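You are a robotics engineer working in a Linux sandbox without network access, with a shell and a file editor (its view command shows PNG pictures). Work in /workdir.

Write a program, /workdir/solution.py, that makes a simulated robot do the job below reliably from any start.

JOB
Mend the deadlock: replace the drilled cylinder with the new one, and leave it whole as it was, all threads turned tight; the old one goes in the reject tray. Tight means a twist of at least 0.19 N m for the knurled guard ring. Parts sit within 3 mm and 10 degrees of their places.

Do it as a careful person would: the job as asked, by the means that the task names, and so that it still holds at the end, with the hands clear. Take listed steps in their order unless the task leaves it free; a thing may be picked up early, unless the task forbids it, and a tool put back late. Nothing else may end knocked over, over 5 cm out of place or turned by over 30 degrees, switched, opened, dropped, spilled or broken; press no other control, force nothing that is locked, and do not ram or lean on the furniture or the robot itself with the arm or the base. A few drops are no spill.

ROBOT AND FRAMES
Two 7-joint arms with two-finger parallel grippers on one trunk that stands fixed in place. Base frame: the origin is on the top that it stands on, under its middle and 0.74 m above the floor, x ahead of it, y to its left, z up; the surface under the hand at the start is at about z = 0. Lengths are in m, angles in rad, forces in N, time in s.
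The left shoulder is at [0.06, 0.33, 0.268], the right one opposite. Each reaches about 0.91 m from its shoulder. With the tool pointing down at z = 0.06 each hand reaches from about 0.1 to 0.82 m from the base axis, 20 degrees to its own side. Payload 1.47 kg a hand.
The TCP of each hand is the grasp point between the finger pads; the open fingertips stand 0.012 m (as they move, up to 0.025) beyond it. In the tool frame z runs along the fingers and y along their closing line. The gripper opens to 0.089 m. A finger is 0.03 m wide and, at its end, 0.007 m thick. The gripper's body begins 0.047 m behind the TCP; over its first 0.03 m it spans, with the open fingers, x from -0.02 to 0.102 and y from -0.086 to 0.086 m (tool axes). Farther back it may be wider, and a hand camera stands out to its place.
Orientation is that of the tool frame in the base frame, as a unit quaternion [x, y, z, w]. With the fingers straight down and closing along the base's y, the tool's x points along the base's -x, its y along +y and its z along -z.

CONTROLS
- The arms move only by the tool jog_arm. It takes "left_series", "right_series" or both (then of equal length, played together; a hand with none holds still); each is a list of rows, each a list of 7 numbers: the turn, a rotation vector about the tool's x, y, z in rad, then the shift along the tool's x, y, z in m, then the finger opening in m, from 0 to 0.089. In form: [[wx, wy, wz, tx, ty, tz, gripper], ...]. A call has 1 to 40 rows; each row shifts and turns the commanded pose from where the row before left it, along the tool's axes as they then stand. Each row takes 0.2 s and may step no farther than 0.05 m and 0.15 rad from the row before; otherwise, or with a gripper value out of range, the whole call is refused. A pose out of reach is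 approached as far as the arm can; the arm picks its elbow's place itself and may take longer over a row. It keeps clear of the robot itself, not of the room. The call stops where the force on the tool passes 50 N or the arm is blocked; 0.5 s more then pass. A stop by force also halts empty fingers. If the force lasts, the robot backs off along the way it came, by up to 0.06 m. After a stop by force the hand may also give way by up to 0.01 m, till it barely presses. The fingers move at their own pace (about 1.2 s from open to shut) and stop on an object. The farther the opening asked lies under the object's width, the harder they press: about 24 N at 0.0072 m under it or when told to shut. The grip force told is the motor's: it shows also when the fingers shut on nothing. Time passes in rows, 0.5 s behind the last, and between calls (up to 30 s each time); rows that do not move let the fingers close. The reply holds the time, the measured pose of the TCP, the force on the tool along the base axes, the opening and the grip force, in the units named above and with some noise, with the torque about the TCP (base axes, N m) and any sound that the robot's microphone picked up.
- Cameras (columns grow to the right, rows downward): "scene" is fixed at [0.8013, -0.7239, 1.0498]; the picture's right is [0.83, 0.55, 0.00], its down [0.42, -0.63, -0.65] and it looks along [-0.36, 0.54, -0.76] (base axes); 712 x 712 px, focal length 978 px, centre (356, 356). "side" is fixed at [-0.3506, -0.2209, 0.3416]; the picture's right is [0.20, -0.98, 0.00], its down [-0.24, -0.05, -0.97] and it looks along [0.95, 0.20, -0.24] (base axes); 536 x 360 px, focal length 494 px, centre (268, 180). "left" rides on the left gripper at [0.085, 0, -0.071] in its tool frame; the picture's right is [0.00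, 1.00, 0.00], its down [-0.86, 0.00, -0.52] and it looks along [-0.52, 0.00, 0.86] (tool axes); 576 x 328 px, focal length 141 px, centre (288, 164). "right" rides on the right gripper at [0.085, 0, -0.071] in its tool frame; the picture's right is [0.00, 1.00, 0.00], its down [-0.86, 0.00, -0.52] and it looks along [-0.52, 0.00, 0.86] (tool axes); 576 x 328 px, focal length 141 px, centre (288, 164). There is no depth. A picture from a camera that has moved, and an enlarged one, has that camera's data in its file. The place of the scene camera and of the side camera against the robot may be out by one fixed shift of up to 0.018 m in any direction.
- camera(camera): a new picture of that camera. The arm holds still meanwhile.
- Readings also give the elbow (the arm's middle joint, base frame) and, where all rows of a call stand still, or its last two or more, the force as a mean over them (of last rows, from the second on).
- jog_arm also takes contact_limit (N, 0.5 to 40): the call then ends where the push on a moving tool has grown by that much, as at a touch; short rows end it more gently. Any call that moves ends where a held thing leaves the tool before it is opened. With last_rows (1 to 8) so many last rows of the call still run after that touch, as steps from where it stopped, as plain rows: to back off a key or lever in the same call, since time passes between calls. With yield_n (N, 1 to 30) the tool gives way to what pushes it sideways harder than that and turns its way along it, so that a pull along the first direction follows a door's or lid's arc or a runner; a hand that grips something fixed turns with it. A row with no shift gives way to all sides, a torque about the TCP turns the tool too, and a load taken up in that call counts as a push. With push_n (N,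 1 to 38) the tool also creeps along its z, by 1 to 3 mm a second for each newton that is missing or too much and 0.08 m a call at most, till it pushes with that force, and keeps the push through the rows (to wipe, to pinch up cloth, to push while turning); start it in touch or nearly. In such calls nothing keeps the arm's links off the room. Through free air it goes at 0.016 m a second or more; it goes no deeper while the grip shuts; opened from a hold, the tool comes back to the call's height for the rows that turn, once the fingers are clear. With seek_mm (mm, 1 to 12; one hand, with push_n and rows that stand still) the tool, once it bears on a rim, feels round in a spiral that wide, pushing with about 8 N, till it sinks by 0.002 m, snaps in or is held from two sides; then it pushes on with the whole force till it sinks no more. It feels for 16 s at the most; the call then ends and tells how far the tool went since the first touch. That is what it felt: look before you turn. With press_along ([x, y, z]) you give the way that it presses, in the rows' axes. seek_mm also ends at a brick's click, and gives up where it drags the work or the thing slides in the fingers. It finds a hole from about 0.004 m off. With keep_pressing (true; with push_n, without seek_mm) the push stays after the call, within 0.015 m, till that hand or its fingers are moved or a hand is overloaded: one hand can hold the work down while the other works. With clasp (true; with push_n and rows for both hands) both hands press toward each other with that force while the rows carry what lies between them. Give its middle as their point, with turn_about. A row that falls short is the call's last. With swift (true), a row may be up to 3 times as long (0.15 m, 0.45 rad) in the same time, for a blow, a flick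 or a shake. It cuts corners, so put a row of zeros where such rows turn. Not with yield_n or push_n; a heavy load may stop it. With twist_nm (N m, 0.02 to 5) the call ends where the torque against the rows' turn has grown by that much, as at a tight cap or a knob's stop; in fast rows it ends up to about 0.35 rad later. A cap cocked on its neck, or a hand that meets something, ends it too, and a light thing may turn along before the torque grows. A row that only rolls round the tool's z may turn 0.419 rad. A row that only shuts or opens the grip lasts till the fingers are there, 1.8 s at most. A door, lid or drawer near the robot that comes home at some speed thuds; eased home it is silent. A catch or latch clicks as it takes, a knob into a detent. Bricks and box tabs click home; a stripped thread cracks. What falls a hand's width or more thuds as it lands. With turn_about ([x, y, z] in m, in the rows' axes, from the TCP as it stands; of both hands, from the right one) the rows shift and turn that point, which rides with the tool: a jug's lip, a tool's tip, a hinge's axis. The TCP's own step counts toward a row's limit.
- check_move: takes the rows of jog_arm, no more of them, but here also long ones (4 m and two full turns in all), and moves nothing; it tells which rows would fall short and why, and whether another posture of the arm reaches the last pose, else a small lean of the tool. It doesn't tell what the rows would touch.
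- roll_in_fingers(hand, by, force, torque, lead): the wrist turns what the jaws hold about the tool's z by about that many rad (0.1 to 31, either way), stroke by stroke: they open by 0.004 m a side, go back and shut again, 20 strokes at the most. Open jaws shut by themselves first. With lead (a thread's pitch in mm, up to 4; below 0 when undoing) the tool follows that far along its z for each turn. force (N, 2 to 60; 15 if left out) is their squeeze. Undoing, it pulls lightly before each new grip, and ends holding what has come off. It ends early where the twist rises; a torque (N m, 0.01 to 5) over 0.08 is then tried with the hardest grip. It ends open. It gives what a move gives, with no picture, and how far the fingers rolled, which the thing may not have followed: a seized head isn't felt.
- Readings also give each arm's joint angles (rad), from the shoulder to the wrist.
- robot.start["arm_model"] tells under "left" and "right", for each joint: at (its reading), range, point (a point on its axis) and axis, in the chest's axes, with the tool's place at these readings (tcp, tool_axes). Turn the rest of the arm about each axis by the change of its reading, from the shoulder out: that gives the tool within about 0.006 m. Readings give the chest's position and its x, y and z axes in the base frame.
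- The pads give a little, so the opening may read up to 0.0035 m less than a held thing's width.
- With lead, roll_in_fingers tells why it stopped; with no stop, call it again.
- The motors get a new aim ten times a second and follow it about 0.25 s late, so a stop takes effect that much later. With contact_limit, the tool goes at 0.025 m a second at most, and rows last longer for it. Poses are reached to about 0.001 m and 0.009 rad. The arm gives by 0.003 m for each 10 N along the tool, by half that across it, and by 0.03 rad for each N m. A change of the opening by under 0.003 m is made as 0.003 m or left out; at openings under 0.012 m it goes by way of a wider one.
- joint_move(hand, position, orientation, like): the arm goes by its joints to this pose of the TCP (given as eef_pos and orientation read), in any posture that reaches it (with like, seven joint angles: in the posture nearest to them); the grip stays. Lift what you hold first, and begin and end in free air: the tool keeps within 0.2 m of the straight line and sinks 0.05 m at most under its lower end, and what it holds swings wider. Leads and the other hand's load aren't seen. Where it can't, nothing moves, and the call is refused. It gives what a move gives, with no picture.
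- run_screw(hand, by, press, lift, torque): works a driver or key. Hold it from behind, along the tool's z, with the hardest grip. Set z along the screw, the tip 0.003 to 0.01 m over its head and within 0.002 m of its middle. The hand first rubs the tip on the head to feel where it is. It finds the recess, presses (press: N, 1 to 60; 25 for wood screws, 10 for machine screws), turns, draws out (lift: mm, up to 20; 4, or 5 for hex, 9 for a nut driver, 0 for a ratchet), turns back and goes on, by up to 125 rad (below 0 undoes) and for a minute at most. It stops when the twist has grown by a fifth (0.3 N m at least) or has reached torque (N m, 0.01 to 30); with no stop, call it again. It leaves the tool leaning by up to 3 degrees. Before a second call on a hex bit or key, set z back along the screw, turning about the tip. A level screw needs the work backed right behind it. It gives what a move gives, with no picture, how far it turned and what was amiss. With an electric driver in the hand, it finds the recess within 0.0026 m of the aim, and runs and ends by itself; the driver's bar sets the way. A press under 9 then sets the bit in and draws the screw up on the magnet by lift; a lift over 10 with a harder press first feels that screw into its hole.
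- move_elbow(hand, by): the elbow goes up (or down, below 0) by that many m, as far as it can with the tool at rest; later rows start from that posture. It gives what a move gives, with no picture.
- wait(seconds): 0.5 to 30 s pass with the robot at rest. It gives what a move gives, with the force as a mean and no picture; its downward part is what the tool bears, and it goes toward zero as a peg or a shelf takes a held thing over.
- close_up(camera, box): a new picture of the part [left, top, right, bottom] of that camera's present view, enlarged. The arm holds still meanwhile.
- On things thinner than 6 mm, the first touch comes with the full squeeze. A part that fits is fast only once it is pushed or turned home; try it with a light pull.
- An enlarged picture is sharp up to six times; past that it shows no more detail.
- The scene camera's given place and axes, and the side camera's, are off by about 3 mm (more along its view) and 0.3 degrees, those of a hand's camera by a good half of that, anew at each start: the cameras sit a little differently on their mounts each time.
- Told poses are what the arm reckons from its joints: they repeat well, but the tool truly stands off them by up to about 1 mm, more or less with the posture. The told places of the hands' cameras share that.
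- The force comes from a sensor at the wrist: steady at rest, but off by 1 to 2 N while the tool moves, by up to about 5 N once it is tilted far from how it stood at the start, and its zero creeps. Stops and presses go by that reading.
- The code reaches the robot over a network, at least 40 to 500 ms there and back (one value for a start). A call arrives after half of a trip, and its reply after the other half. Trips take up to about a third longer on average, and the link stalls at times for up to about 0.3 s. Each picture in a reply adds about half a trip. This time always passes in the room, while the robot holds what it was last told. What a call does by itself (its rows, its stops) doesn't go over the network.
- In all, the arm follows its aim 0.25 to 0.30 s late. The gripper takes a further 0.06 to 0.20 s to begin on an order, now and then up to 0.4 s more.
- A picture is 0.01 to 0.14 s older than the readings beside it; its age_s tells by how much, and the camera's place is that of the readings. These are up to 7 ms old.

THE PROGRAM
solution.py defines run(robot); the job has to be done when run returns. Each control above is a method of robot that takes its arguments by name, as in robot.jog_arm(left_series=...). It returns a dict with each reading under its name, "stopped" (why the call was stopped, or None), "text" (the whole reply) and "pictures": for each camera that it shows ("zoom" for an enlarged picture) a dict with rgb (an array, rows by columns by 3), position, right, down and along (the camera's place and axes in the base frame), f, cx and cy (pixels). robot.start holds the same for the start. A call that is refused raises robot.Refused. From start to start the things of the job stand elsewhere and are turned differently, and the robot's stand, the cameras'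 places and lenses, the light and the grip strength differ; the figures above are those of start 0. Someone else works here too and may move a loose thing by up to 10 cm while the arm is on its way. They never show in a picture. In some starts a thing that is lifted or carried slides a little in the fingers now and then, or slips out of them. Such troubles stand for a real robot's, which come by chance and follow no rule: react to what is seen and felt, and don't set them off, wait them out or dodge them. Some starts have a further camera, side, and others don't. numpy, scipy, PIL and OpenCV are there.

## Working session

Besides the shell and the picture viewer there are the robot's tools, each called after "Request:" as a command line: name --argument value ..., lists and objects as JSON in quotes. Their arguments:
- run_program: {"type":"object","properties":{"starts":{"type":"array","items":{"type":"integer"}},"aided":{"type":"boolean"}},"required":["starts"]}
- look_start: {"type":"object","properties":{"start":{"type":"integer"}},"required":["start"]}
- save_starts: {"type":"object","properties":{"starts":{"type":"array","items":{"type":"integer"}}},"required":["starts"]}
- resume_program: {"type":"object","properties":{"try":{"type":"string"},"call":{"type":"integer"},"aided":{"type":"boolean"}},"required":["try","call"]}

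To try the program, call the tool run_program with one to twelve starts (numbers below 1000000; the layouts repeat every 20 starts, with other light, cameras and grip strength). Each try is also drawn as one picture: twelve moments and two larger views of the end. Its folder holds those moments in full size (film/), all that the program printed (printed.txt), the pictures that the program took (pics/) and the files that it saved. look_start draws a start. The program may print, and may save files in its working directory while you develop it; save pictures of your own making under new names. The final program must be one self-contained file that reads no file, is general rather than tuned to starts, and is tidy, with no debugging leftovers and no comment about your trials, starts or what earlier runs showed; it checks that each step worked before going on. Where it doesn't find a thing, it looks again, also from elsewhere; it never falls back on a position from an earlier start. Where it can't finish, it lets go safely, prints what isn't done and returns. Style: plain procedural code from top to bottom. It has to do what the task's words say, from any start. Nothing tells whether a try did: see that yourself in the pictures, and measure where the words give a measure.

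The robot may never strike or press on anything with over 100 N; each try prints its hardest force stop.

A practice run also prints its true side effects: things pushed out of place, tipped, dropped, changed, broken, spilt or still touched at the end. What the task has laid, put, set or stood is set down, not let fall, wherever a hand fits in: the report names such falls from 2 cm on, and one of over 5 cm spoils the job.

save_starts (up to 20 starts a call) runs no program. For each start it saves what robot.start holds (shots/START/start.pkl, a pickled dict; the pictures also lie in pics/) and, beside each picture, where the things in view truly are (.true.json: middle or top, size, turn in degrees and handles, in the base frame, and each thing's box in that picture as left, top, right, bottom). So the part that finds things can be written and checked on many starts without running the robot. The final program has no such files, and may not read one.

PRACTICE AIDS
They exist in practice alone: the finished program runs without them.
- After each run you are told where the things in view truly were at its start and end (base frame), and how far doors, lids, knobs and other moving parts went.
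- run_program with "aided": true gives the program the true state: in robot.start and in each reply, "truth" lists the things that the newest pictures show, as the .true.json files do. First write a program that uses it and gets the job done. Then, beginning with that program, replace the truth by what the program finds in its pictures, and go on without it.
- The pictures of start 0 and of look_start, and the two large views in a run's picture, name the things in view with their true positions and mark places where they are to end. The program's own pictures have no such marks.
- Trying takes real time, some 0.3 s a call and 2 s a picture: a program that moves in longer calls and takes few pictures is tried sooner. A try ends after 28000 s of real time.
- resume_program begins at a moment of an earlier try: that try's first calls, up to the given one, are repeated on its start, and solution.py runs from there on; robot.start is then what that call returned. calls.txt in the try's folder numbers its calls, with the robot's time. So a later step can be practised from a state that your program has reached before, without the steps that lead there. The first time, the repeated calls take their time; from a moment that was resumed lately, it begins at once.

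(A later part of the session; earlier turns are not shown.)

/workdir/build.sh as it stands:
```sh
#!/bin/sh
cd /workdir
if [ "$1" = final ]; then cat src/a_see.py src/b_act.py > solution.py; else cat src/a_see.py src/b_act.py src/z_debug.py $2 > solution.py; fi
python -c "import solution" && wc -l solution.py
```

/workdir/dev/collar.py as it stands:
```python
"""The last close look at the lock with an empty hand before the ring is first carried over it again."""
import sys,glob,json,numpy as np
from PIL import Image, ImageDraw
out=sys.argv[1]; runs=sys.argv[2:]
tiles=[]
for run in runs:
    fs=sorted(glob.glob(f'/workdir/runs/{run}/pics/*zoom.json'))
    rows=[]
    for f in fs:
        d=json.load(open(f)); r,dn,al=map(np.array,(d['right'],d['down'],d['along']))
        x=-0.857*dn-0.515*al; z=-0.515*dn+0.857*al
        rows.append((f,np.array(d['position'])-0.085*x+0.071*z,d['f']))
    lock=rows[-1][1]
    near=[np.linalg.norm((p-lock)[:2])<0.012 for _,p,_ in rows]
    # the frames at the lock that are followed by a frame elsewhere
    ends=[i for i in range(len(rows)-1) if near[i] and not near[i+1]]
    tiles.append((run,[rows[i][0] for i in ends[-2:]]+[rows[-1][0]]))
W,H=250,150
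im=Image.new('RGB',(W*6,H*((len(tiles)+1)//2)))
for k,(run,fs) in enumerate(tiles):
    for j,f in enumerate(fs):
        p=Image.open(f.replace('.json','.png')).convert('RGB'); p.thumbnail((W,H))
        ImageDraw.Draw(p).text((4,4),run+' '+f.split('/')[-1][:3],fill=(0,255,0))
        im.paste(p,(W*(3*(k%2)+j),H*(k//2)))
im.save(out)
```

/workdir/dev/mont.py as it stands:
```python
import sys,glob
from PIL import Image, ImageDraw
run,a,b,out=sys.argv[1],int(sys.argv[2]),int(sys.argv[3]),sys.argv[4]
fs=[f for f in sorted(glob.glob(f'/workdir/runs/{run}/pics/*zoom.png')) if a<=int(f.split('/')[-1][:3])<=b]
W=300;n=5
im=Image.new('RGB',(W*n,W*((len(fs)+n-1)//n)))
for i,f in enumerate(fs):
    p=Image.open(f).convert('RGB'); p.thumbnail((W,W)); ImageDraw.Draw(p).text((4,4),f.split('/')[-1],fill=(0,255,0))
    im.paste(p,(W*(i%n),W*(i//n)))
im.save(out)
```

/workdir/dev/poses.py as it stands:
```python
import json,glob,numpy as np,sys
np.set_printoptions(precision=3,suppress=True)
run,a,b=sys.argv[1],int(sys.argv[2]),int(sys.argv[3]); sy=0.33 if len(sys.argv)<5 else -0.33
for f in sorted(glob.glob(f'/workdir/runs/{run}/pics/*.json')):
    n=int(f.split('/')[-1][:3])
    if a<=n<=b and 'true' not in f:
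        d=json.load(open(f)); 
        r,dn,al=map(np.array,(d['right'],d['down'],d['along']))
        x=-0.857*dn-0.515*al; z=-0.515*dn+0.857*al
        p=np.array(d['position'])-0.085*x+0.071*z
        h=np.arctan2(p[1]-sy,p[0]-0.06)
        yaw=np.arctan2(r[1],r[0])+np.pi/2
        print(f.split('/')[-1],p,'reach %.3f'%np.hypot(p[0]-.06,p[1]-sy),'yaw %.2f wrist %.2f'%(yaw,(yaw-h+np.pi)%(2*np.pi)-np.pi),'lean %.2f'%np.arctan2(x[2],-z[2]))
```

```bash
cd /workdir; for f in runs/029_start*/log.txt runs/026_start32/log.txt runs/026_start33/log.txt; do echo "== $f"; grep calibrate $f | tail -1; awk '/INSERT guard ring/{p=1} /SCREW_DOWN/{p=0} p' $f | grep -E "contact_limit|seek|check_hold|did not|slipped|glance" | sed -E 's/ q \[[^]]*\] el \[[^]]*\]//' | cut -c1-330; done
```

```text
== runs/029_start25/log.txt
  35.2    calibrate [ 282.3 -282.9    0. ] -44.87 cam [ 1.9  0.5 -3.5] tint 0.16
 251.7   fit check_hold guard ring s=0.56 [ 282.2 -283.4  101.3] dir 51.6 tilt 0.2 ERR [ 0.2 -0.4  0.3] yaw -140.0 tilt 0 n=132 0.1s
 251.7   fit check_hold guard ring s=0.56 [ 282.2 -283.7  101.5] dir 66.7 tilt 0.4 ERR [ 0.2 -0.7  0.5] yaw -140.0 tilt 0 n=1188 0.2s
 251.7    check_hold news 0.4 hold [-0.7 -0.1  9.6] tilt -0.1
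 255.7  jog r 8 {'contact_limit': 5} [ 281.5 -282.8   82.8] F [0.0, -0.2, -2.3] Tz -0.01 w 0.056 28.3 stopped in row 6 (right hand): the force on the tool changed by as much as was asked
 262.3  jog r 10 {'push_n': 10, 'seek_mm': 3} [ 283.  -281.5   78.4] F [1.5, 0.1, -2.7] Tz 0.01 w 0.0552 28.2 the right tool went since the first touch: [-0.0002, 0.0012, -0.0013] | stopped in row 10 (right hand): it sank and bears again, or is held from two sides
the guard ring did not go on
 264.5   fit check_hold guard ring s=0.22 [ 285.6 -275.4   95.2] dir 28.9 tilt 0.4 ERR [ 2.6  5.6 -8.8] yaw -143.0 tilt 14 n=132 0.1s
 264.5   fit check_hold guard ring s=0.57 [ 282.6 -281.7  104.3] dir 79.0 tilt 14.5 ERR [-0.4 -0.7  0.3] yaw -143.0 tilt 14 n=1188 0.2s
 264.5    check_hold news 5.3 hold [-1.7  0.1  8.4] tilt -14.3
 268.8   fit check_hold guard ring s=0.56 [ 408.  -407.6   60.2] dir 166.1 tilt 0.4 ERR [-1.  -0.6  0.2] yaw -158.0 tilt 0 n=132 0.1s
 268.8   fit check_hold guard ring s=0.56 [ 408.  -407.6   60.2] dir 166.1 tilt 0.4 ERR [-1.  -0.6  0.2] yaw -158.0 tilt 0 n=1188 0.2s
 268.8    check_hold news 0.5 hold [-1.9  0.3  8.8] tilt -14.3
 272.6  jog r 11 {'contact_limit': 3} [ 405.6 -410.7   25.6] F [-0.1, -0.1, -2.1] Tz -0.01 w 0.0552 27.7 stopped in row 11 (right hand): the force on the tool changed by as much as was asked
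 277.2   fit glance guard ring s=0.58 [ 407.8 -406.6   14.9] dir 0.0 tilt 0.0 ERR [-0.2  0.4 -0.1] yaw -159.0 tilt 0 n=489 0.2s
 284.1  jog r 18 {'contact_limit': 6} [ 408.5 -406.9   24.7] F [0.1, -0.1, 0.2] Tz 0.0 w 0.07 0.1 
 289.9   fit check_hold guard ring s=0.57 [ 281.5 -283.7  101.2] dir 88.9 tilt 0.5 ERR [-0.5 -0.7  0.2] yaw -134.0 tilt 0 n=132 0.1s
 289.9   fit check_hold guard ring s=0.57 [ 281.5 -283.7  101.2] dir 88.9 tilt 0.5 ERR [-0.5 -0.7  0.2] yaw -134.0 tilt 0 n=1188 0.2s
 289.9    check_hold news 0.5 hold [0.5 0.  9.6] tilt -0.3
 294.4  jog r 8 {'contact_limit': 5} [ 282.7 -282.5   73.3] F [1.1, -1.1, -1.9] Tz -0.03 w 0.0549 27.6 stopped in row 8 (right hand): the force on the tool changed by as much as was asked
 299.1   fit glance guard ring s=0.69 [ 282.4 -282.9   63.7] dir 0.0 tilt 0.0 ERR [-0.6  0.1  0.7] yaw -136.0 tilt 0 n=503 0.1s
== runs/029_start45/log.txt
  30.0    calibrate [ 282.7 -282.4    0. ] -45.33 cam [-1.3  2.8  2.9] tint 0.16
 247.6   fit check_hold guard ring s=0.59 [ 282.9 -281.8  101.7] dir 128.7 tilt 0.3 ERR [-0.1  1.2  0.7] yaw -57.0 tilt 0 n=132 0.2s
 247.6   fit check_hold guard ring s=0.60 [ 282.8 -282.   101.8] dir 106.1 tilt 0.6 ERR [-0.2  1.   0.8] yaw -57.0 tilt 0 n=1188 0.3s
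 247.6    check_hold news 0.8 hold [-0.4  0.4 10.2] tilt -0.0
 251.0  jog r 8 {'contact_limit': 5} [ 282.6 -282.5   83.7] F [0.2, -0.2, -2.1] Tz 0.01 w 0.0548 27.4 stopped in row 6 (right hand): the force on the tool changed by as much as was asked
 256.8  jog r 10 {'push_n': 10, 'seek_mm': 3} [ 281.5 -283.5   76.9] F [0.8, 1.6, -1.6] Tz 0.03 w 0.0548 27.9 the right tool went since the first touch: [-0.0023, -0.001, -0.0046] | stopped in row 10 (right hand): it sank and bears again, or is held from two sides
the guard ring did not go on
 258.7   fit check_hold guard ring s=0.45 [ 282.6 -283.7  103.9] dir -141.6 tilt 0.2 ERR [-0.4  0.3  0.9] yaw -58.0 tilt 2 n=132 0.1s
 258.7   fit check_hold guard ring s=0.54 [ 282.7 -283.5  103.8] dir -108.8 tilt 1.5 ERR [-0.3  0.5  0.8] yaw -58.0 tilt 2 n=1188 0.2s
 258.7    check_hold news 2.4 hold [1.1 0.4 8.8] tilt 1.3
 260.0   fit check_hold guard ring s=0.59 [ 283.1 -282.2  102. ] dir 110.4 tilt 0.1 ERR [ 0.1 -0.2  1. ] yaw -58.0 tilt 1 n=132 0.2s
 260.0   fit check_hold guard ring s=0.59 [ 283.1 -282.4  102.2] dir 88.0 tilt 0.4 ERR [ 0.1 -0.4  1.2] yaw -58.0 tilt 1 n=1188 0.2s
 260.0    check_hold news 0.2 hold [0.8 0.5 8.8] tilt 1.3
 263.8  jog r 8 {'contact_limit': 5} [ 283.1 -281.7   73. ] F [-0.9, -0.3, -1.7] Tz 0.04 w 0.0548 27.5 stopped in row 8 (right hand): the force on the tool changed by as much as was asked
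 267.6   fit glance guard ring s=0.73 [ 282.7 -282.4   64.1] dir 0.0 tilt 0.0 ERR [-0.3  0.6  1.1] yaw -58.0 tilt 0 n=503 0.2s
== runs/029_start65/log.txt
  31.1    calibrate [ 283.5 -282.9    0. ] -45.15 cam [-1.1  0.5 -2.4] tint 0.18
 234.3   fit check_hold guard ring s=0.56 [ 283.4 -283.3  100.8] dir 97.5 tilt 0.1 ERR [ 0.4  0.7 -0.2] yaw -57.0 tilt 0 n=132 0.2s
 234.3   fit check_hold guard ring s=0.58 [ 283.3 -283.5  101. ] dir 75.3 tilt 0.4 ERR [0.3 0.5 0. ] yaw -57.0 tilt 0 n=1188 0.2s
 234.3    check_hold news 0.9 hold [-0.3 -0.7  9.5] tilt 0.1
 238.0  jog r 8 {'contact_limit': 5} [ 283.2 -282.5   81.6] F [-0.2, 0.2, -1.9] Tz 0.0 w 0.0551 28.0 stopped in row 7 (right hand): the force on the tool changed by as much as was asked
 243.4  jog r 10 {'push_n': 10, 'seek_mm': 3} [ 282.9 -282.3   71.3] F [1.1, 0.6, -1.6] Tz -0.04 w 0.0547 27.6 the right tool went since the first touch: [-0.0002, 0.0004, -0.0052] | stopped in row 10 (right hand): it sank and bears again, or is held from two sides
 247.4   fit glance guard ring s=0.67 [ 283.5 -283.1   63.7] dir 0.0 tilt 0.0 ERR [ 0.5 -0.1  0.7] yaw -63.0 tilt 0 n=503 0.2s
== runs/029_start66/log.txt
  35.9    calibrate [ 352.7 -283.2    0. ] -44.60 cam [-1.4 -2.7  0. ] tint 0.26
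 352.0   fit check_hold guard ring s=0.63 [ 352.3 -283.6  102.3] dir 16.4 tilt 0.4 ERR [-0.7 -0.6  0.3] yaw -150.0 tilt 0 n=132 0.1s
 352.0   fit check_hold guard ring s=0.71 [ 352.  -283.4  102.5] dir -30.8 tilt 1.0 ERR [-1.  -0.4  0.5] yaw -150.0 tilt 0 n=1188 0.2s
 352.0    check_hold news 0.8 hold [ 0.8 -0.6  9.8] tilt -0.5
 356.7  jog r 8 {'contact_limit': 5} [ 353.8 -283.9   79.9] F [0.1, 0.6, -1.9] Tz -0.01 w 0.0551 26.6 stopped in row 7 (right hand): the force on the tool changed by as much as was asked
 374.6  jog r 10 {'push_n': 10, 'seek_mm': 3} [ 354.  -283.9   70.8] F [2.1, -3.5, -0.2] Tz 0.03 w 0.0548 26.8 the right tool went since the first touch: [0.0001, 0.0001, -0.0016]
 379.7   fit glance guard ring s=0.65 [ 352.8 -283.2   63.4] dir 0.0 tilt 0.0 ERR [-1.2 -0.2  0.4] yaw -155.0 tilt 0 n=503 0.2s
== runs/029_start69/log.txt
  30.5    calibrate [ 353.2 -282.5    0. ] -44.87 cam [-1.  -1.6 -3.9] tint 0.23
 214.2   fit check_hold guard ring s=0.62 [ 353.3 -283.2  103.7] dir 137.6 tilt 0.4 ERR [ 0.3 -0.2 -0.3] yaw -45.0 tilt 1 n=132 0.1s
 214.2   fit check_hold guard ring s=0.69 [ 353.6 -282.8  104.1] dir -156.7 tilt 0.8 ERR [0.6 0.2 0.1] yaw -45.0 tilt 1 n=1188 0.2s
 214.2    check_hold news 0.5 hold [-0.1  0.1  9.5] tilt -0.5
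 217.5  jog r 8 {'contact_limit': 5} [ 353.3 -281.8   82.9] F [0.4, -0.4, -2.3] Tz 0.0 w 0.0563 28.2 stopped in row 7 (right hand): the force on the tool changed by as much as was asked
 224.8  jog r 10 {'push_n': 10, 'seek_mm': 3} [ 352.4 -283.    78.4] F [2.2, 0.6, -2.4] Tz 0.0 w 0.0563 28.0 the right tool went since the first touch: [-0.0011, -0.0015, -0.002] | stopped in row 10 (right hand): it sank and bears again, or is held from two sides
the guard ring did not go on
 226.7   fit check_hold guard ring s=0.21 [ 348.1 -287.4   95.7] dir 45.9 tilt 0.4 ERR [-3.9 -3.4 -7.3] yaw -45.0 tilt 13 n=132 0.2s
 226.7   fit check_hold guard ring s=0.59 [ 352.8 -283.9  103.5] dir -130.4 tilt 13.1 ERR [0.8 0.1 0.5] yaw -45.0 tilt 13 n=1188 0.2s
 226.7    check_hold news 5.5 hold [-2.   0.5  8.9] tilt -13.9
 231.1   fit check_hold guard ring s=0.56 [ 478.1 -406.4   61. ] dir -148.4 tilt 0.4 ERR [ 0.1  0.6 -0. ] yaw -71.0 tilt 1 n=132 0.1s
 231.1   fit check_hold guard ring s=0.56 [ 478.2 -406.4   61. ] dir -148.4 tilt 0.4 ERR [ 0.2  0.6 -0. ] yaw -71.0 tilt 1 n=1188 0.2s
 231.1    check_hold news 0.7 hold [-1.9 -0.2  8.7] tilt -13.9
 234.4  jog r 11 {'contact_limit': 3} [ 481.4 -405.3   24.6] F [0.4, -0.4, -2.4] Tz -0.02 w 0.0563 27.8 stopped in row 11 (right hand): the force on the tool changed by as much as was asked
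 239.2   fit glance guard ring s=0.63 [ 477.1 -407.7   14.5] dir 0.0 tilt 0.0 ERR [ 0.1  0.3 -0.5] yaw -72.0 tilt 0 n=489 0.2s
 245.3  jog r 18 {'contact_limit': 6} [ 476.8 -408.    24.7] F [0.4, -0.6, -0.3] Tz 0.0 w 0.0701 0.1 
 250.3   fit check_hold guard ring s=0.60 [ 353.3 -283.1  103.2] dir 27.4 tilt 0.2 ERR [-0.7 -0.1  0.2] yaw -52.0 tilt 0 n=132 0.2s
 250.3   fit check_hold guard ring s=0.66 [ 353.6 -282.7  103.5] dir -128.5 tilt 0.5 ERR [-0.4  0.3  0.5] yaw -52.0 tilt 0 n=1188 0.3s
 250.3    check_hold news 0.6 hold [0.1 0.2 9.8] tilt -0.2
 253.8  jog r 8 {'contact_limit': 5} [ 353.  -282.6   82.3] F [0.4, -0.5, -2.5] Tz -0.01 w 0.056 27.6 stopped in row 7 (right hand): the force on the tool changed by as much as was asked
 258.3  jog r 10 {'push_n': 10, 'seek_mm': 3} [ 351.3 -282.2   76.4] F [1.8, -0.6, -2.6] Tz 0.01 w 0.056 27.9 the right tool went since the first touch: [-0.0026, 0.0002, -0.0051] | stopped in row 10 (right hand): it sank and bears again, or is held from two sides
the guard ring did not go on
 260.2   fit check_hold guard ring s=0.46 [ 352.9 -284.4  103.7] dir -103.4 tilt 0.4 ERR [-1.1 -1.4 -0.3] yaw -55.0 tilt 2 n=132 0.1s
 260.2   fit check_hold guard ring s=0.59 [ 354.3 -283.1  105. ] dir -130.0 tilt 2.1 ERR [ 0.3 -0.1  1. ] yaw -55.0 tilt 2 n=1188 0.2s
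 260.2    check_hold news 2.0 hold [0.  0.3 8.3] tilt -2.0
 261.4   fit check_hold guard ring s=0.63 [ 352.8 -281.6  103. ] dir 115.1 tilt 0.1 ERR [-0.2  0.4 -0. ] yaw -55.0 tilt 1 n=132 0.2s
 261.4   fit check_hold guard ring s=0.63 [ 352.8 -281.6  103.1] dir 76.4 tilt 0.1 ERR [-0.2  0.4  0.1] yaw -55.0 tilt 1 n=1188 0.3s
 261.4    check_hold news 0.6 hold [-0.  -0.3  8.6] tilt -2.0
 265.1  jog r 8 {'contact_limit': 5} [ 352.5 -282.8   76.7] F [0.3, -0.5, -2.6] Tz -0.01 w 0.0557 27.9 stopped in row 7 (right hand): the force on the tool changed by as much as was asked
 270.3  jog r 10 {'push_n': 10, 'seek_mm': 3} [ 353.9 -282.2   71.8] F [1.9, -0.2, -3.3] Tz 0.04 w 0.0547 27.6 the right tool went since the first touch: [0.0005, 0.0005, -0.0003] | stopped in row 10 (right hand): it sank and bears again, or is held from two sides
 274.2   fit glance guard ring s=0.71 [ 353.6 -282.9   63.6] dir 0.0 tilt 0.0 ERR [-0.4  0.1  0.6] yaw -61.0 tilt 0 n=503 0.2s
== runs/029_start85/log.txt
  32.4    calibrate [ 282.5 -283.7    0. ] -45.33 cam [-1.2  0.2 -0.6] tint 0.26
 231.1   fit check_hold guard ring s=0.51 [ 282.9 -284.6  103.6] dir -101.8 tilt 0.5 ERR [-0.1 -0.6  0.6] yaw -49.0 tilt 1 n=132 0.1s
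 231.1   fit check_hold guard ring s=0.51 [ 282.9 -284.6  103.6] dir -101.8 tilt 0.5 ERR [-0.1 -0.6  0.6] yaw -49.0 tilt 1 n=1188 0.1s
 231.1    check_hold news 1.0 hold [ 0.7  0.3 10.6] tilt 0.2
 234.9  jog r 8 {'contact_limit': 5} [ 282.5 -283.4   77.8] F [1.3, 0.5, -2.0] Tz 0.01 w 0.0547 27.8 stopped in row 8 (right hand): the force on the tool changed by as much as was asked
 252.3  jog r 10 {'push_n': 10, 'seek_mm': 3} [ 283.6 -283.1   71. ] F [0.2, 3.4, 6.8] Tz 0.01 w 0.0547 27.8 the right tool went since the first touch: [0.0008, -0.0003, -0.0037]
 256.9   fit glance guard ring s=0.64 [ 282.5 -283.5   63.8] dir 0.0 tilt 0.0 ERR [-0.5 -0.5  0.8] yaw -53.0 tilt 0 n=503 0.1s
== runs/026_start32/log.txt
  36.5    calibrate [250.3 250.2   0. ] -90.15 cam [-1.1  0.9  1.1] tint 0.06
 410.0   fit glance guard ring s=0.09 [248.7 192.9  46.2] dir 0.0 tilt 0.0 ERR [ 11.7  88.9 -17.8] yaw -115.0 tilt 0 n=489 0.2s
 438.0   fit glance guard ring s=0.32 [256.3  57.1  11.2] dir 0.0 tilt 0.0 ERR [ 19.3 -46.9 -52.8] yaw -115.0 tilt 0 n=489 0.3s
 460.7  jog l 18 {'contact_limit': 6} [260.   58.2  29.4] F [0.7, 0.4, 0.5] Tz -0.01 w 0.07 0.0 
 468.0   fit check_hold guard ring s=0.32 [251.8  24.4 115.8] dir 45.0 tilt 96.1 ERR [ 2.8 -0.6 -5.2] yaw 131.0 tilt 97 n=132 0.2s
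 468.0   fit check_hold guard ring s=0.39 [250.6  26.4 111.9] dir 45.0 tilt 97.0 ERR [ 1.6  1.4 -9.1] yaw 131.0 tilt 97 n=1188 0.3s
 468.0    check_hold news 10.5 hold [-6.7  0.1 24.3] tilt 151.3
 473.0  jog l 18 {'contact_limit': 3} [240.6  16.8  43.5] F [0.0, 0.2, -1.5] Tz -0.02 w 0.0564 27.5 
 503.0  jog l 15 {'contact_limit': 6} [231.7  48.   39.9] F [0.8, 0.1, 0.6] Tz -0.04 w 0.07 0.1 
 510.3   fit check_hold guard ring s=0.55 [276.4  78.4 109. ] dir 52.0 tilt 6.6 ERR [ 0.4  0.4 -0. ] yaw 120.0 tilt 7 n=132 0.2s
 510.3   fit check_hold guard ring s=0.57 [276.3  78.2 109.2] dir 52.2 tilt 7.6 ERR [0.3 0.2 0.2] yaw 120.0 tilt 7 n=1188 0.3s
 510.3    check_hold news 1.7 hold [ 0.2  0.2 13.9] tilt 61.2
 515.8  jog l 20 {'contact_limit': 3} [269.1  65.9  25.4] F [0.1, 0.0, -2.0] Tz 0.0 w 0.056 27.8 stopped in row 20 (left hand): the force on the tool changed by as much as was asked
 521.8   fit glance guard ring s=0.63 [275.3  73.5  14.8] dir 0.0 tilt 0.0 ERR [ 0.3  0.5 -0.2] yaw 120.0 tilt 0 n=489 0.3s
 528.2  jog l 18 {'contact_limit': 6} [274.1  73.7  25. ] F [0.4, 0.0, 0.3] Tz 0.0 w 0.0696 0.0 
 533.4   fit check_hold guard ring s=0.56 [250.3 249.1 102.1] dir 55.8 tilt 0.1 ERR [ 0.3 -0.9  0.1] yaw 148.0 tilt 0 n=132 0.4s
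 533.4   fit check_hold guard ring s=0.57 [250.4 249.6 102.3] dir -93.6 tilt 0.5 ERR [ 0.4 -0.4  0.3] yaw 148.0 tilt 0 n=1188 0.4s
 533.4    check_hold news 0.8 hold [ 0.   0.6 10.3] tilt -0.3
 537.4  jog l 8 {'contact_limit': 5} [250.3 250.4  83. ] F [0.4, 0.0, -1.9] Tz -0.01 w 0.056 28.4 stopped in row 6 (left hand): the force on the tool changed by as much as was asked
 545.2  jog l 10 {'push_n': 10, 'seek_mm': 3} [249.7 250.7  78.8] F [1.7, -0.7, -1.7] Tz -0.03 w 0.0552 27.9 the left tool went since the first touch: [-0.0016, 0.0008, -0.0024] | stopped in row 10 (left hand): it sank and bears again, or is held from two sides
the guard ring did not go on
 547.2   fit check_hold guard ring s=0.23 [250.  246.3 100.5] dir 19.6 tilt 0.2 ERR [-1.  -6.7 -2.5] yaw 154.0 tilt 12 n=132 0.1s
 547.2   fit check_hold guard ring s=0.56 [251.2 253.1 102.5] dir 78.8 tilt 11.8 ERR [ 0.2  0.1 -0.5] yaw 154.0 tilt 12 n=1188 0.1s
 547.2    check_hold news 6.1 hold [2.9 0.1 9.4] tilt 11.4
 550.5   fit check_hold guard ring s=0.57 [275.4  75.5  61.1] dir 147.3 tilt 0.3 ERR [0.4 0.5 0.1] yaw 127.0 tilt 1 n=132 0.2s
 550.5   fit check_hold guard ring s=0.57 [275.3  75.3  60.9] dir 130.6 tilt 0.4 ERR [ 0.3  0.3 -0.1] yaw 127.0 tilt 1 n=1188 0.3s
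 550.5    check_hold news 0.9 hold [ 3.7 -0.   8.9] tilt 11.4
 554.3  jog l 11 {'contact_limit': 3} [272.6  72.4  24.7] F [0.1, -0.1, -1.7] Tz 0.0 w 0.0548 28.2 stopped in row 11 (left hand): the force on the tool changed by as much as was asked
 559.0   fit glance guard ring s=0.62 [275.1  76.2  14.5] dir 0.0 tilt 0.0 ERR [ 0.1  0.2 -0.5] yaw 127.0 tilt 0 n=489 0.3s
 565.5  jog l 18 {'contact_limit': 6} [274.9  76.3  24.9] F [0.2, -0.1, 0.5] Tz 0.0 w 0.0696 0.2 
 570.8   fit check_hold guard ring s=0.54 [250.3 249.3 100.8] dir 67.2 tilt 0.5 ERR [ 0.3 -0.7 -0.2] yaw 155.0 tilt 0 n=132 0.2s
 570.8   fit check_hold guard ring s=0.57 [250.4 249.8 101.1] dir -27.5 tilt 0.1 ERR [ 0.4 -0.2  0.1] yaw 155.0 tilt 0 n=1188 0.3s
 570.8    check_hold news 0.9 hold [-0.6 -0.  10.6] tilt -0.2
 574.6  jog l 8 {'contact_limit': 5} [250.5 250.7  82.9] F [0.7, 0.2, -1.9] Tz -0.02 w 0.0548 27.9 stopped in row 6 (left hand): the force on the tool changed by as much as was asked
 578.7  jog l 10 {'push_n': 10, 'seek_mm': 3} [250.  251.1  72.3] F [0.8, -1.0, -3.1] Tz -0.03 w 0.0548 27.3 the left tool went since the first touch: [-0.001, 0.0006, -0.0104] | stopped in row 10 (left hand): it sank and bears again, or is held from two sides
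 582.6   fit glance guard ring s=0.63 [250.1 250.1  63.6] dir 0.0 tilt 0.0 ERR [0.1 0.1 0.6] yaw 156.0 tilt 0 n=503 0.2s
== runs/026_start33/log.txt
  41.3    calibrate [250.1 149.6   0. ] -90.01 cam [0.2 0.8 2.9] tint 0.15
 517.0   fit check_hold guard ring s=0.65 [249.4 149.3 102.8] dir -168.7 tilt 0.1 ERR [-0.6 -0.7 -0.2] yaw -105.0 tilt 0 n=132 0.2s
 517.0   fit check_hold guard ring s=0.65 [249.4 149.3 102.8] dir -168.7 tilt 0.1 ERR [-0.6 -0.7 -0.2] yaw -105.0 tilt 0 n=1188 0.3s
 517.0    check_hold news 1.4 hold [1.  1.1 9.6] tilt -0.1
 521.3  jog l 8 {'contact_limit': 5} [251.2 150.7  82.5] F [-0.9, -0.1, -1.9] Tz 0.01 w 0.0563 27.9 stopped in row 6 (left hand): the force on the tool changed by as much as was asked
 530.4  jog l 10 {'push_n': 10, 'seek_mm': 3} [250.3 150.3  77.3] F [0.3, -0.9, -1.9] Tz 0.0 w 0.0563 27.8 the left tool went since the first touch: [-0.001, 0.0007, -0.0034] | stopped in row 10 (left hand): it sank and bears again, or is held from two sides
the guard ring did not go on
 532.7   fit check_hold guard ring s=0.25 [251.5 155.4 100.9] dir -24.6 tilt 0.1 ERR [-0.5  2.4 -3.1] yaw -104.0 tilt 11 n=132 0.3s
 532.7   fit check_hold guard ring s=0.61 [251.6 151.9 104.2] dir 73.0 tilt 11.5 ERR [-0.4 -1.1  0.2] yaw -104.0 tilt 11 n=1188 0.3s
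 532.7    check_hold news 5.8 hold [-1.1  0.9  7.7] tilt -11.5
 536.7   fit check_hold guard ring s=0.57 [249.9 -25.1  60.4] dir -156.1 tilt 0.1 ERR [-1.1 -0.1  0.4] yaw -128.0 tilt 0 n=132 0.3s
 536.7   fit check_hold guard ring s=0.57 [249.9 -25.1  60.4] dir -156.1 tilt 0.1 ERR [-1.1 -0.1  0.4] yaw -128.0 tilt 0 n=1188 0.4s
 536.7    check_hold news 0.4 hold [-1.1  1.   8.1] tilt -11.5
 541.0  jog l 11 {'contact_limit': 3} [248.9 -27.6  24.5] F [-0.9, -0.2, -1.8] Tz -0.01 w 0.0563 28.0 stopped in row 11 (left hand): the force on the tool changed by as much as was asked
 545.9   fit glance guard ring s=0.65 [251.5 -25.4  14.8] dir 0.0 tilt 0.0 ERR [ 0.5 -0.4 -0.2] yaw -128.0 tilt 0 n=489 0.3s
 553.0  jog l 19 {'contact_limit': 6} [252.5 -25.9  23.7] F [-0.6, 0.0, 0.4] Tz 0.01 w 0.0701 0.2 
 558.7   fit check_hold guard ring s=0.62 [249.1 149.4 102.1] dir 145.5 tilt 0.1 ERR [ 0.1 -0.6  0.1] yaw -110.0 tilt 0 n=132 0.1s
 558.7   fit check_hold guard ring s=0.63 [249.  149.  102.4] dir 75.5 tilt 0.5 ERR [ 0.  -1.   0.4] yaw -110.0 tilt 0 n=1188 0.1s
 558.7    check_hold news 0.7 hold [0.2 0.7 9.1] tilt 0.3
 562.8  jog l 8 {'contact_limit': 5} [250.7 150.   82.1] F [-0.8, -0.1, -1.8] Tz 0.01 w 0.0563 27.7 stopped in row 6 (left hand): the force on the tool changed by as much as was asked
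 566.7  jog l 10 {'push_n': 10, 'seek_mm': 3} [250.7 150.5  74. ] F [-0.2, -1.4, -1.9] Tz 0.01 w 0.0563 27.6 the left tool went since the first touch: [-0.0008, 0.0011, -0.0059] | stopped in row 10 (left hand): it sank and bears again, or is held from two sides
 571.1   fit glance guard ring s=0.67 [249.8 149.6  63.3] dir 0.0 tilt 0.0 ERR [-0.2 -0.4  0.3] yaw -106.0 tilt 0 n=503 0.2s
```

```bash
cd /workdir && ./build.sh final && cmp solution.py /tmp/final_c.py && cmp solution.py runs/028_start61/solution.py && echo identical; grep -nE "truth|open\(|pickle|import " solution.py
```

```text
1199 solution.py
identical
6:import contextlib
7:import itertools
8:from types import SimpleNamespace
10:import cv2
11:import numpy as np
12:from scipy.ndimage import maximum_filter1d
13:from scipy.spatial.transform import Rotation
```

Request:
run_program --starts '[80,82,84,86,88,90,94,96,98,105,313,4509]' --aided false

```text
start 80: the program ran to its end; ended at 354 s after 187 calls; force stops 0; side effects: none; picture: runs/030_start80/film.png
truly, at the start (base frame, m): new cylinder middle [0.477, -0.18, 0.02], turned -101.0 degrees; knurled guard ring middle [0.45, -0.05, 0.059], turned 0.0 degrees; drilled cylinder middle [0.45, -0.052, 0.05], turned 0.0 degrees; door scrap top [0.25, -0.055, 0.004], turned 0.0 degrees; leaflet middle [0.536, 0.221, 0.133], turned -20.0 degrees; reject tray middle [0.25, -0.055, 0.015], turned 0.0 degrees
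truly, at the end (base frame, m): new cylinder middle [0.45, -0.051, 0.05], turned -3.0 degrees; knurled guard ring middle [0.45, -0.05, 0.059], turned -1.0 degrees; drilled cylinder middle [0.206, -0.075, 0.019], turned 165.0 degrees; door scrap top [0.249, -0.054, 0.004], turned 0.0 degrees; leaflet middle [0.536, 0.221, 0.133], turned -20.0 degrees; reject tray middle [0.249, -0.054, 0.015], turned 0.0 degrees
the drilled cylinder slipped out of the fingers; trying again
the guard ring is home and bore 0.33 N m
the deadlock is mended

start 82: the program ran to its end; ended at 304 s after 165 calls; force stops 0; side effects: none; picture: runs/030_start82/film.png
truly, at the start (base frame, m): new cylinder middle [0.36, -0.333, 0.02], turned -19.0 degrees; knurled guard ring middle [0.283, -0.212, 0.059], turned -45.0 degrees; drilled cylinder middle [0.282, -0.213, 0.05], turned -45.0 degrees; door scrap top [0.138, -0.074, 0.004], turned -45.0 degrees; leaflet middle [0.453, -0.082, 0.133], turned -48.0 degrees; reject tray middle [0.138, -0.074, 0.015], turned -45.0 degrees
truly, at the end (base frame, m): new cylinder middle [0.282, -0.213, 0.05], turned -45.0 degrees; knurled guard ring middle [0.283, -0.212, 0.059], turned -38.0 degrees; drilled cylinder middle [0.141, -0.085, 0.024], turned 0.0 degrees; door scrap top [0.138, -0.074, 0.004], turned -45.0 degrees; leaflet middle [0.453, -0.082, 0.133], turned -48.0 degrees; reject tray middle [0.138, -0.074, 0.015], turned -45.0 degrees
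the guard ring is home and bore 0.36 N m
the deadlock is mended

start 84: the program ran to its end; ended at 392 s after 186 calls; force stops 0; side effects: none; picture: runs/030_start84/film.png
truly, at the start (base frame, m): new cylinder middle [0.258, -0.422, 0.02], turned -148.0 degrees; knurled guard ring middle [0.354, -0.283, 0.059], turned -45.0 degrees; drilled cylinder middle [0.353, -0.284, 0.05], turned -45.0 degrees; door scrap top [0.209, -0.145, 0.004], turned -45.0 degrees; leaflet middle [0.626, -0.194, 0.133], turned -47.0 degrees; reject tray middle [0.209, -0.145, 0.015], turned -45.0 degrees
truly, at the end (base frame, m): new cylinder middle [0.352, -0.284, 0.05], turned -47.0 degrees; knurled guard ring middle [0.354, -0.283, 0.059], turned -37.0 degrees; drilled cylinder middle [0.21, -0.145, 0.024], turned -3.0 degrees; door scrap top [0.209, -0.145, 0.004], turned -45.0 degrees; reject tray middle [0.209, -0.145, 0.015], turned -45.0 degrees; leaflet middle [0.626, -0.194, 0.133], turned -47.0 degrees
the fingers did not find the collar; trying again
the guard ring is home and bore 0.35 N m
the deadlock is mended

start 86: the program ran to its end; ended at 348 s after 165 calls; force stops 0; side effects: none; picture: runs/030_start86/film.png
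truly, at the start (base frame, m): new cylinder middle [0.51, -0.386, 0.02], turned -8.0 degrees; knurled guard ring middle [0.354, -0.283, 0.059], turned -45.0 degrees; drilled cylinder middle [0.353, -0.284, 0.05], turned -45.0 degrees; door scrap top [0.209, -0.145, 0.004], turned -45.0 degrees; leaflet middle [0.504, -0.025, 0.133], turned -46.0 degrees; reject tray middle [0.209, -0.145, 0.015], turned -45.0 degrees
truly, at the end (base frame, m): new cylinder middle [0.353, -0.283, 0.05], turned -45.0 degrees; knurled guard ring middle [0.354, -0.283, 0.059], turned -160.0 degrees; drilled cylinder middle [0.211, -0.146, 0.024], turned -3.0 degrees; door scrap top [0.209, -0.144, 0.004], turned -45.0 degrees; leaflet middle [0.504, -0.025, 0.133], turned -46.0 degrees; reject tray middle [0.209, -0.144, 0.015], turned -45.0 degrees
the guard ring is home and bore 0.35 N m
the deadlock is mended

start 88: the program ran to its end; ended at 307 s after 174 calls; force stops 0; side effects: none; picture: runs/030_start88/film.png
truly, at the start (base frame, m): new cylinder middle [0.432, -0.526, 0.02], turned -61.0 degrees; knurled guard ring middle [0.354, -0.283, 0.059], turned -45.0 degrees; drilled cylinder middle [0.353, -0.284, 0.05], turned -45.0 degrees; door scrap top [0.209, -0.145, 0.004], turned -45.0 degrees; leaflet middle [0.568, -0.174, 0.133], turned -62.0 degrees; reject tray middle [0.209, -0.145, 0.015], turned -45.0 degrees
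truly, at the end (base frame, m): new cylinder middle [0.353, -0.284, 0.05], turned -48.0 degrees; knurled guard ring middle [0.354, -0.283, 0.059], turned -37.0 degrees; drilled cylinder middle [0.214, -0.147, 0.024], turned -8.0 degrees; door scrap top [0.209, -0.145, 0.004], turned -45.0 degrees; leaflet middle [0.568, -0.174, 0.133], turned -62.0 degrees; reject tray middle [0.209, -0.145, 0.015], turned -45.0 degrees
the guard ring is home and bore 0.35 N m
the deadlock is mended

start 90: the program ran to its end; ended at 358 s after 166 calls; force stops 0; side effects: none; picture: runs/030_start90/film.png
truly, at the start (base frame, m): new cylinder middle [0.17, 0.066, 0.02], turned 87.0 degrees; knurled guard ring middle [0.25, 0.2, 0.059], turned -90.0 degrees; drilled cylinder middle [0.249, 0.2, 0.05], turned -90.0 degrees; door scrap top [0.245, 0.4, 0.004], turned -90.0 degrees; leaflet middle [0.539, 0.217, 0.133], turned -82.0 degrees; reject tray middle [0.245, 0.4, 0.015], turned -90.0 degrees
truly, at the end (base frame, m): new cylinder middle [0.248, 0.2, 0.05], turned -89.0 degrees; knurled guard ring middle [0.25, 0.2, 0.059], turned -103.0 degrees; drilled cylinder middle [0.257, 0.406, 0.024], turned -34.0 degrees; door scrap top [0.245, 0.4, 0.004], turned -90.0 degrees; reject tray middle [0.245, 0.4, 0.015], turned -90.0 degrees; leaflet middle [0.539, 0.217, 0.133], turned -82.0 degrees
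the guard ring is home and bore 0.47 N m
the deadlock is mended

start 94: the program ran to its end; ended at 423 s after 221 calls; force stops 0; side effects: none; picture: runs/030_start94/film.png
truly, at the start (base frame, m): new cylinder middle [0.225, -0.046, 0.02], turned -5.0 degrees; knurled guard ring middle [0.2, 0.15, 0.059], turned -90.0 degrees; drilled cylinder middle [0.198, 0.15, 0.05], turned -90.0 degrees; door scrap top [0.195, 0.35, 0.004], turned -90.0 degrees; door viewer box middle [0.655, -0.4, 0.04], turned -83.0 degrees; leaflet middle [0.506, 0.253, 0.133], turned -72.0 degrees; reject tray middle [0.195, 0.35, 0.015], turned -90.0 degrees
truly, at the end (base frame, m): new cylinder middle [0.199, 0.15, 0.05], turned -93.0 degrees; knurled guard ring middle [0.2, 0.15, 0.059], turned -93.0 degrees; drilled cylinder middle [0.203, 0.344, 0.024], turned -162.0 degrees; door scrap top [0.195, 0.35, 0.004], turned -90.0 degrees; door viewer box middle [0.655, -0.4, 0.04], turned -83.0 degrees; reject tray middle [0.195, 0.35, 0.015], turned -90.0 degrees; leaflet middle [0.506, 0.253, 0.133], turned -72.0 degrees
the new cylinder slipped out of the fingers; trying again
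the guard ring is home and bore 0.35 N m
the deadlock is mended

start 96: the program ran to its end; ended at 316 s after 163 calls; force stops 0; side effects: none; picture: runs/030_start96/film.png
truly, at the start (base frame, m): new cylinder middle [0.42, -0.271, 0.02], turned 21.0 degrees; knurled guard ring middle [0.283, -0.212, 0.059], turned -45.0 degrees; drilled cylinder middle [0.282, -0.213, 0.05], turned -45.0 degrees; door scrap top [0.138, -0.074, 0.004], turned -45.0 degrees; leaflet middle [0.503, -0.062, 0.133], turned -33.0 degrees
truly, at the end (base frame, m): new cylinder middle [0.282, -0.213, 0.05], turned -46.0 degrees; knurled guard ring middle [0.283, -0.212, 0.059], turned -36.0 degrees; drilled cylinder middle [0.143, -0.086, 0.024], turned -3.0 degrees; door scrap top [0.138, -0.074, 0.004], turned -45.0 degrees; leaflet middle [0.503, -0.062, 0.133], turned -33.0 degrees; reject tray middle [0.138, -0.074, 0.015], turned -45.0 degrees
the guard ring is home and bore 0.36 N m
the deadlock is mended

start 98: the program ran to its end; ended at 345 s after 183 calls; force stops 0; side effects: none; picture: runs/030_start98/film.png
truly, at the start (base frame, m): new cylinder middle [0.243, 0.04, 0.02], turned 85.0 degrees; knurled guard ring middle [0.25, 0.25, 0.059], turned -90.0 degrees; drilled cylinder middle [0.248, 0.25, 0.05], turned -90.0 degrees; door scrap top [0.245, 0.45, 0.004], turned -90.0 degrees; leaflet middle [0.492, 0.183, 0.133], turned -73.0 degrees; reject tray middle [0.245, 0.45, 0.015], turned -90.0 degrees
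truly, at the end (base frame, m): new cylinder middle [0.248, 0.25, 0.05], turned -91.0 degrees; knurled guard ring middle [0.25, 0.25, 0.059], turned -92.0 degrees; drilled cylinder middle [0.247, 0.444, 0.024], turned -35.0 degrees; door scrap top [0.245, 0.45, 0.004], turned -90.0 degrees; leaflet middle [0.492, 0.183, 0.133], turned -73.0 degrees; reject tray middle [0.245, 0.45, 0.015], turned -90.0 degrees
the fingers met something on their way to the collar; trying again
the guard ring is home and bore 0.33 N m
the deadlock is mended

start 105: the program ran to its end; ended at 364 s after 176 calls; force stops 0; side effects: none; picture: runs/030_start105/film.png
truly, at the start (base frame, m): new cylinder middle [0.37, -0.402, 0.02], turned 172.0 degrees; knurled guard ring middle [0.283, -0.283, 0.059], turned -45.0 degrees; drilled cylinder middle [0.282, -0.284, 0.05], turned -45.0 degrees; door scrap top [0.138, -0.145, 0.004], turned -45.0 degrees; leaflet middle [0.378, -0.073, 0.133], turned -36.0 degrees; reject tray middle [0.138, -0.145, 0.015], turned -45.0 degrees
truly, at the end (base frame, m): new cylinder middle [0.282, -0.284, 0.05], turned -46.0 degrees; knurled guard ring middle [0.283, -0.283, 0.059], turned -58.0 degrees; drilled cylinder middle [0.142, -0.14, 0.024], turned 8.0 degrees; door scrap top [0.138, -0.144, 0.004], turned -45.0 degrees; leaflet middle [0.378, -0.073, 0.133], turned -36.0 degrees; reject tray middle [0.138, -0.144, 0.015], turned -45.0 degrees
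the guard ring is home and bore 0.35 N m
the deadlock is mended

start 313: the program ran to its end; ended at 418 s after 214 calls; force stops 0; side effects: none; picture: runs/030_start313/film.png
truly, at the start (base frame, m): new cylinder middle [0.181, -0.037, 0.02], turned -95.0 degrees; knurled guard ring middle [0.25, 0.15, 0.059], turned -90.0 degrees; drilled cylinder middle [0.249, 0.15, 0.05], turned -90.0 degrees; door scrap top [0.245, 0.35, 0.004], turned -90.0 degrees; leaflet middle [0.478, 0.072, 0.133], turned -76.0 degrees; reject tray middle [0.245, 0.35, 0.015], turned -90.0 degrees
truly, at the end (base frame, m): new cylinder middle [0.248, 0.15, 0.05], turned -90.0 degrees; hardened steel collar middle [0.25, 0.149, 0.061], turned -89.0 degrees; knurled guard ring middle [0.25, 0.15, 0.059], turned -121.0 degrees; drilled cylinder middle [0.254, 0.346, 0.024], turned -137.0 degrees; door scrap top [0.246, 0.35, 0.004], turned -90.0 degrees; leaflet middle [0.478, 0.072, 0.133], turned -76.0 degrees; reject tray middle [0.246, 0.35, 0.015], turned -90.0 degrees
the new cylinder slipped out of the fingers; trying again
the guard ring is home and bore 0.73 N m
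the deadlock is mended

start 4509: the program ran to its end; ended at 381 s after 183 calls; force stops 0; side effects: none; picture: runs/030_start4509/film.png
truly, at the start (base frame, m): new cylinder middle [0.566, -0.344, 0.02], turned 28.0 degrees; knurled guard ring middle [0.354, -0.283, 0.059], turned -45.0 degrees; drilled cylinder middle [0.353, -0.284, 0.05], turned -45.0 degrees; door scrap top [0.209, -0.145, 0.004], turned -45.0 degrees; reject tray middle [0.209, -0.145, 0.015], turned -45.0 degrees; leaflet middle [0.641, -0.139, 0.133], turned -50.0 degrees
truly, at the end (base frame, m): new cylinder middle [0.353, -0.284, 0.05], turned -46.0 degrees; knurled guard ring middle [0.354, -0.283, 0.059], turned -32.0 degrees; drilled cylinder middle [0.214, -0.15, 0.024], turned -6.0 degrees; door scrap top [0.209, -0.144, 0.004], turned -45.0 degrees; reject tray middle [0.209, -0.144, 0.015], turned -45.0 degrees; leaflet middle [0.641, -0.139, 0.133], turned -50.0 degrees
the fingers did not find the collar; trying again
the guard ring is home and bore 0.36 N m
the deadlock is mended
```

```bash
cd /workdir && python3 dev/collar.py /tmp/c30.png $(ls runs | grep '^030_'); python3 dev/mont.py 030_start98 60 170 /tmp/m98.png; python3 dev/poses.py 030_start98 60 170; cmp solution.py /tmp/final_c.py && echo same
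```

```text
063_zoom.json [0.149 0.049 0.072] reach 0.295 yaw 0.94 wrist 2.20 lean 0.01
069_zoom.json [0.149 0.048 0.116] reach 0.296 yaw 0.93 wrist 2.20 lean -0.00
071_zoom.json [0.248 0.25  0.115] reach 0.204 yaw 1.80 wrist 2.20 lean -0.00
079_zoom.json [0.299 0.099 0.073] reach 0.332 yaw 1.43 wrist 2.20 lean -0.01
085_zoom.json [0.299 0.1   0.116] reach 0.332 yaw 1.43 wrist 2.20 lean -0.01
087_zoom.json [0.249 0.249 0.114] reach 0.206 yaw 1.80 wrist 2.20 lean -0.00
094_left.json [0.244 0.445 0.096] reach 0.217 yaw 2.76 wrist 2.20 lean -0.01
096_zoom.json [0.245 0.445 0.096] reach 0.217 yaw 2.75 wrist 2.20 lean -0.01
102_zoom.json [0.248 0.444 0.114] reach 0.220 yaw 2.75 wrist 2.20 lean -0.00
103_left.json [0.248 0.444 0.114] reach 0.220 yaw 2.75 wrist 2.20 lean -0.00
105_zoom.json [0.239 0.04  0.115] reach 0.341 yaw 1.18 wrist 2.20 lean -0.00
115_zoom.json [0.25  0.249 0.12 ] reach 0.206 yaw 4.42 wrist -1.45 lean -0.01
123_zoom.json [0.249 0.249 0.115] reach 0.206 yaw 4.38 wrist -1.50 lean -0.00
125_zoom.json [0.3   0.101 0.117] reach 0.332 yaw 4.12 wrist -1.40 lean -0.00
132_zoom.json [0.3   0.1   0.115] reach 0.332 yaw 4.42 wrist -1.10 lean 0.00
135_zoom.json [0.3   0.101 0.182] reach 0.332 yaw 3.42 wrist -2.10 lean 0.00
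138_zoom.json [0.299 0.101 0.182] reach 0.331 yaw -0.75 wrist 0.01 lean -0.01
140_zoom.json [0.299 0.101 0.182] reach 0.331 yaw 1.34 wrist 2.10 lean -0.01
144_zoom.json [0.248 0.11  0.115] reach 0.289 yaw 1.24 wrist 2.10 lean -0.00
150_zoom.json [0.25  0.249 0.112] reach 0.206 yaw 1.60 wrist 2.00 lean -0.00
157_zoom.json [0.249 0.249 0.115] reach 0.206 yaw 1.60 wrist 2.00 lean -0.00
159_zoom.json [0.149 0.048 0.116] reach 0.296 yaw 0.73 wrist 2.00 lean -0.00
166_zoom.json [0.248 0.25  0.111] reach 0.204 yaw 1.59 wrist 2.00 lean -0.01
same
```

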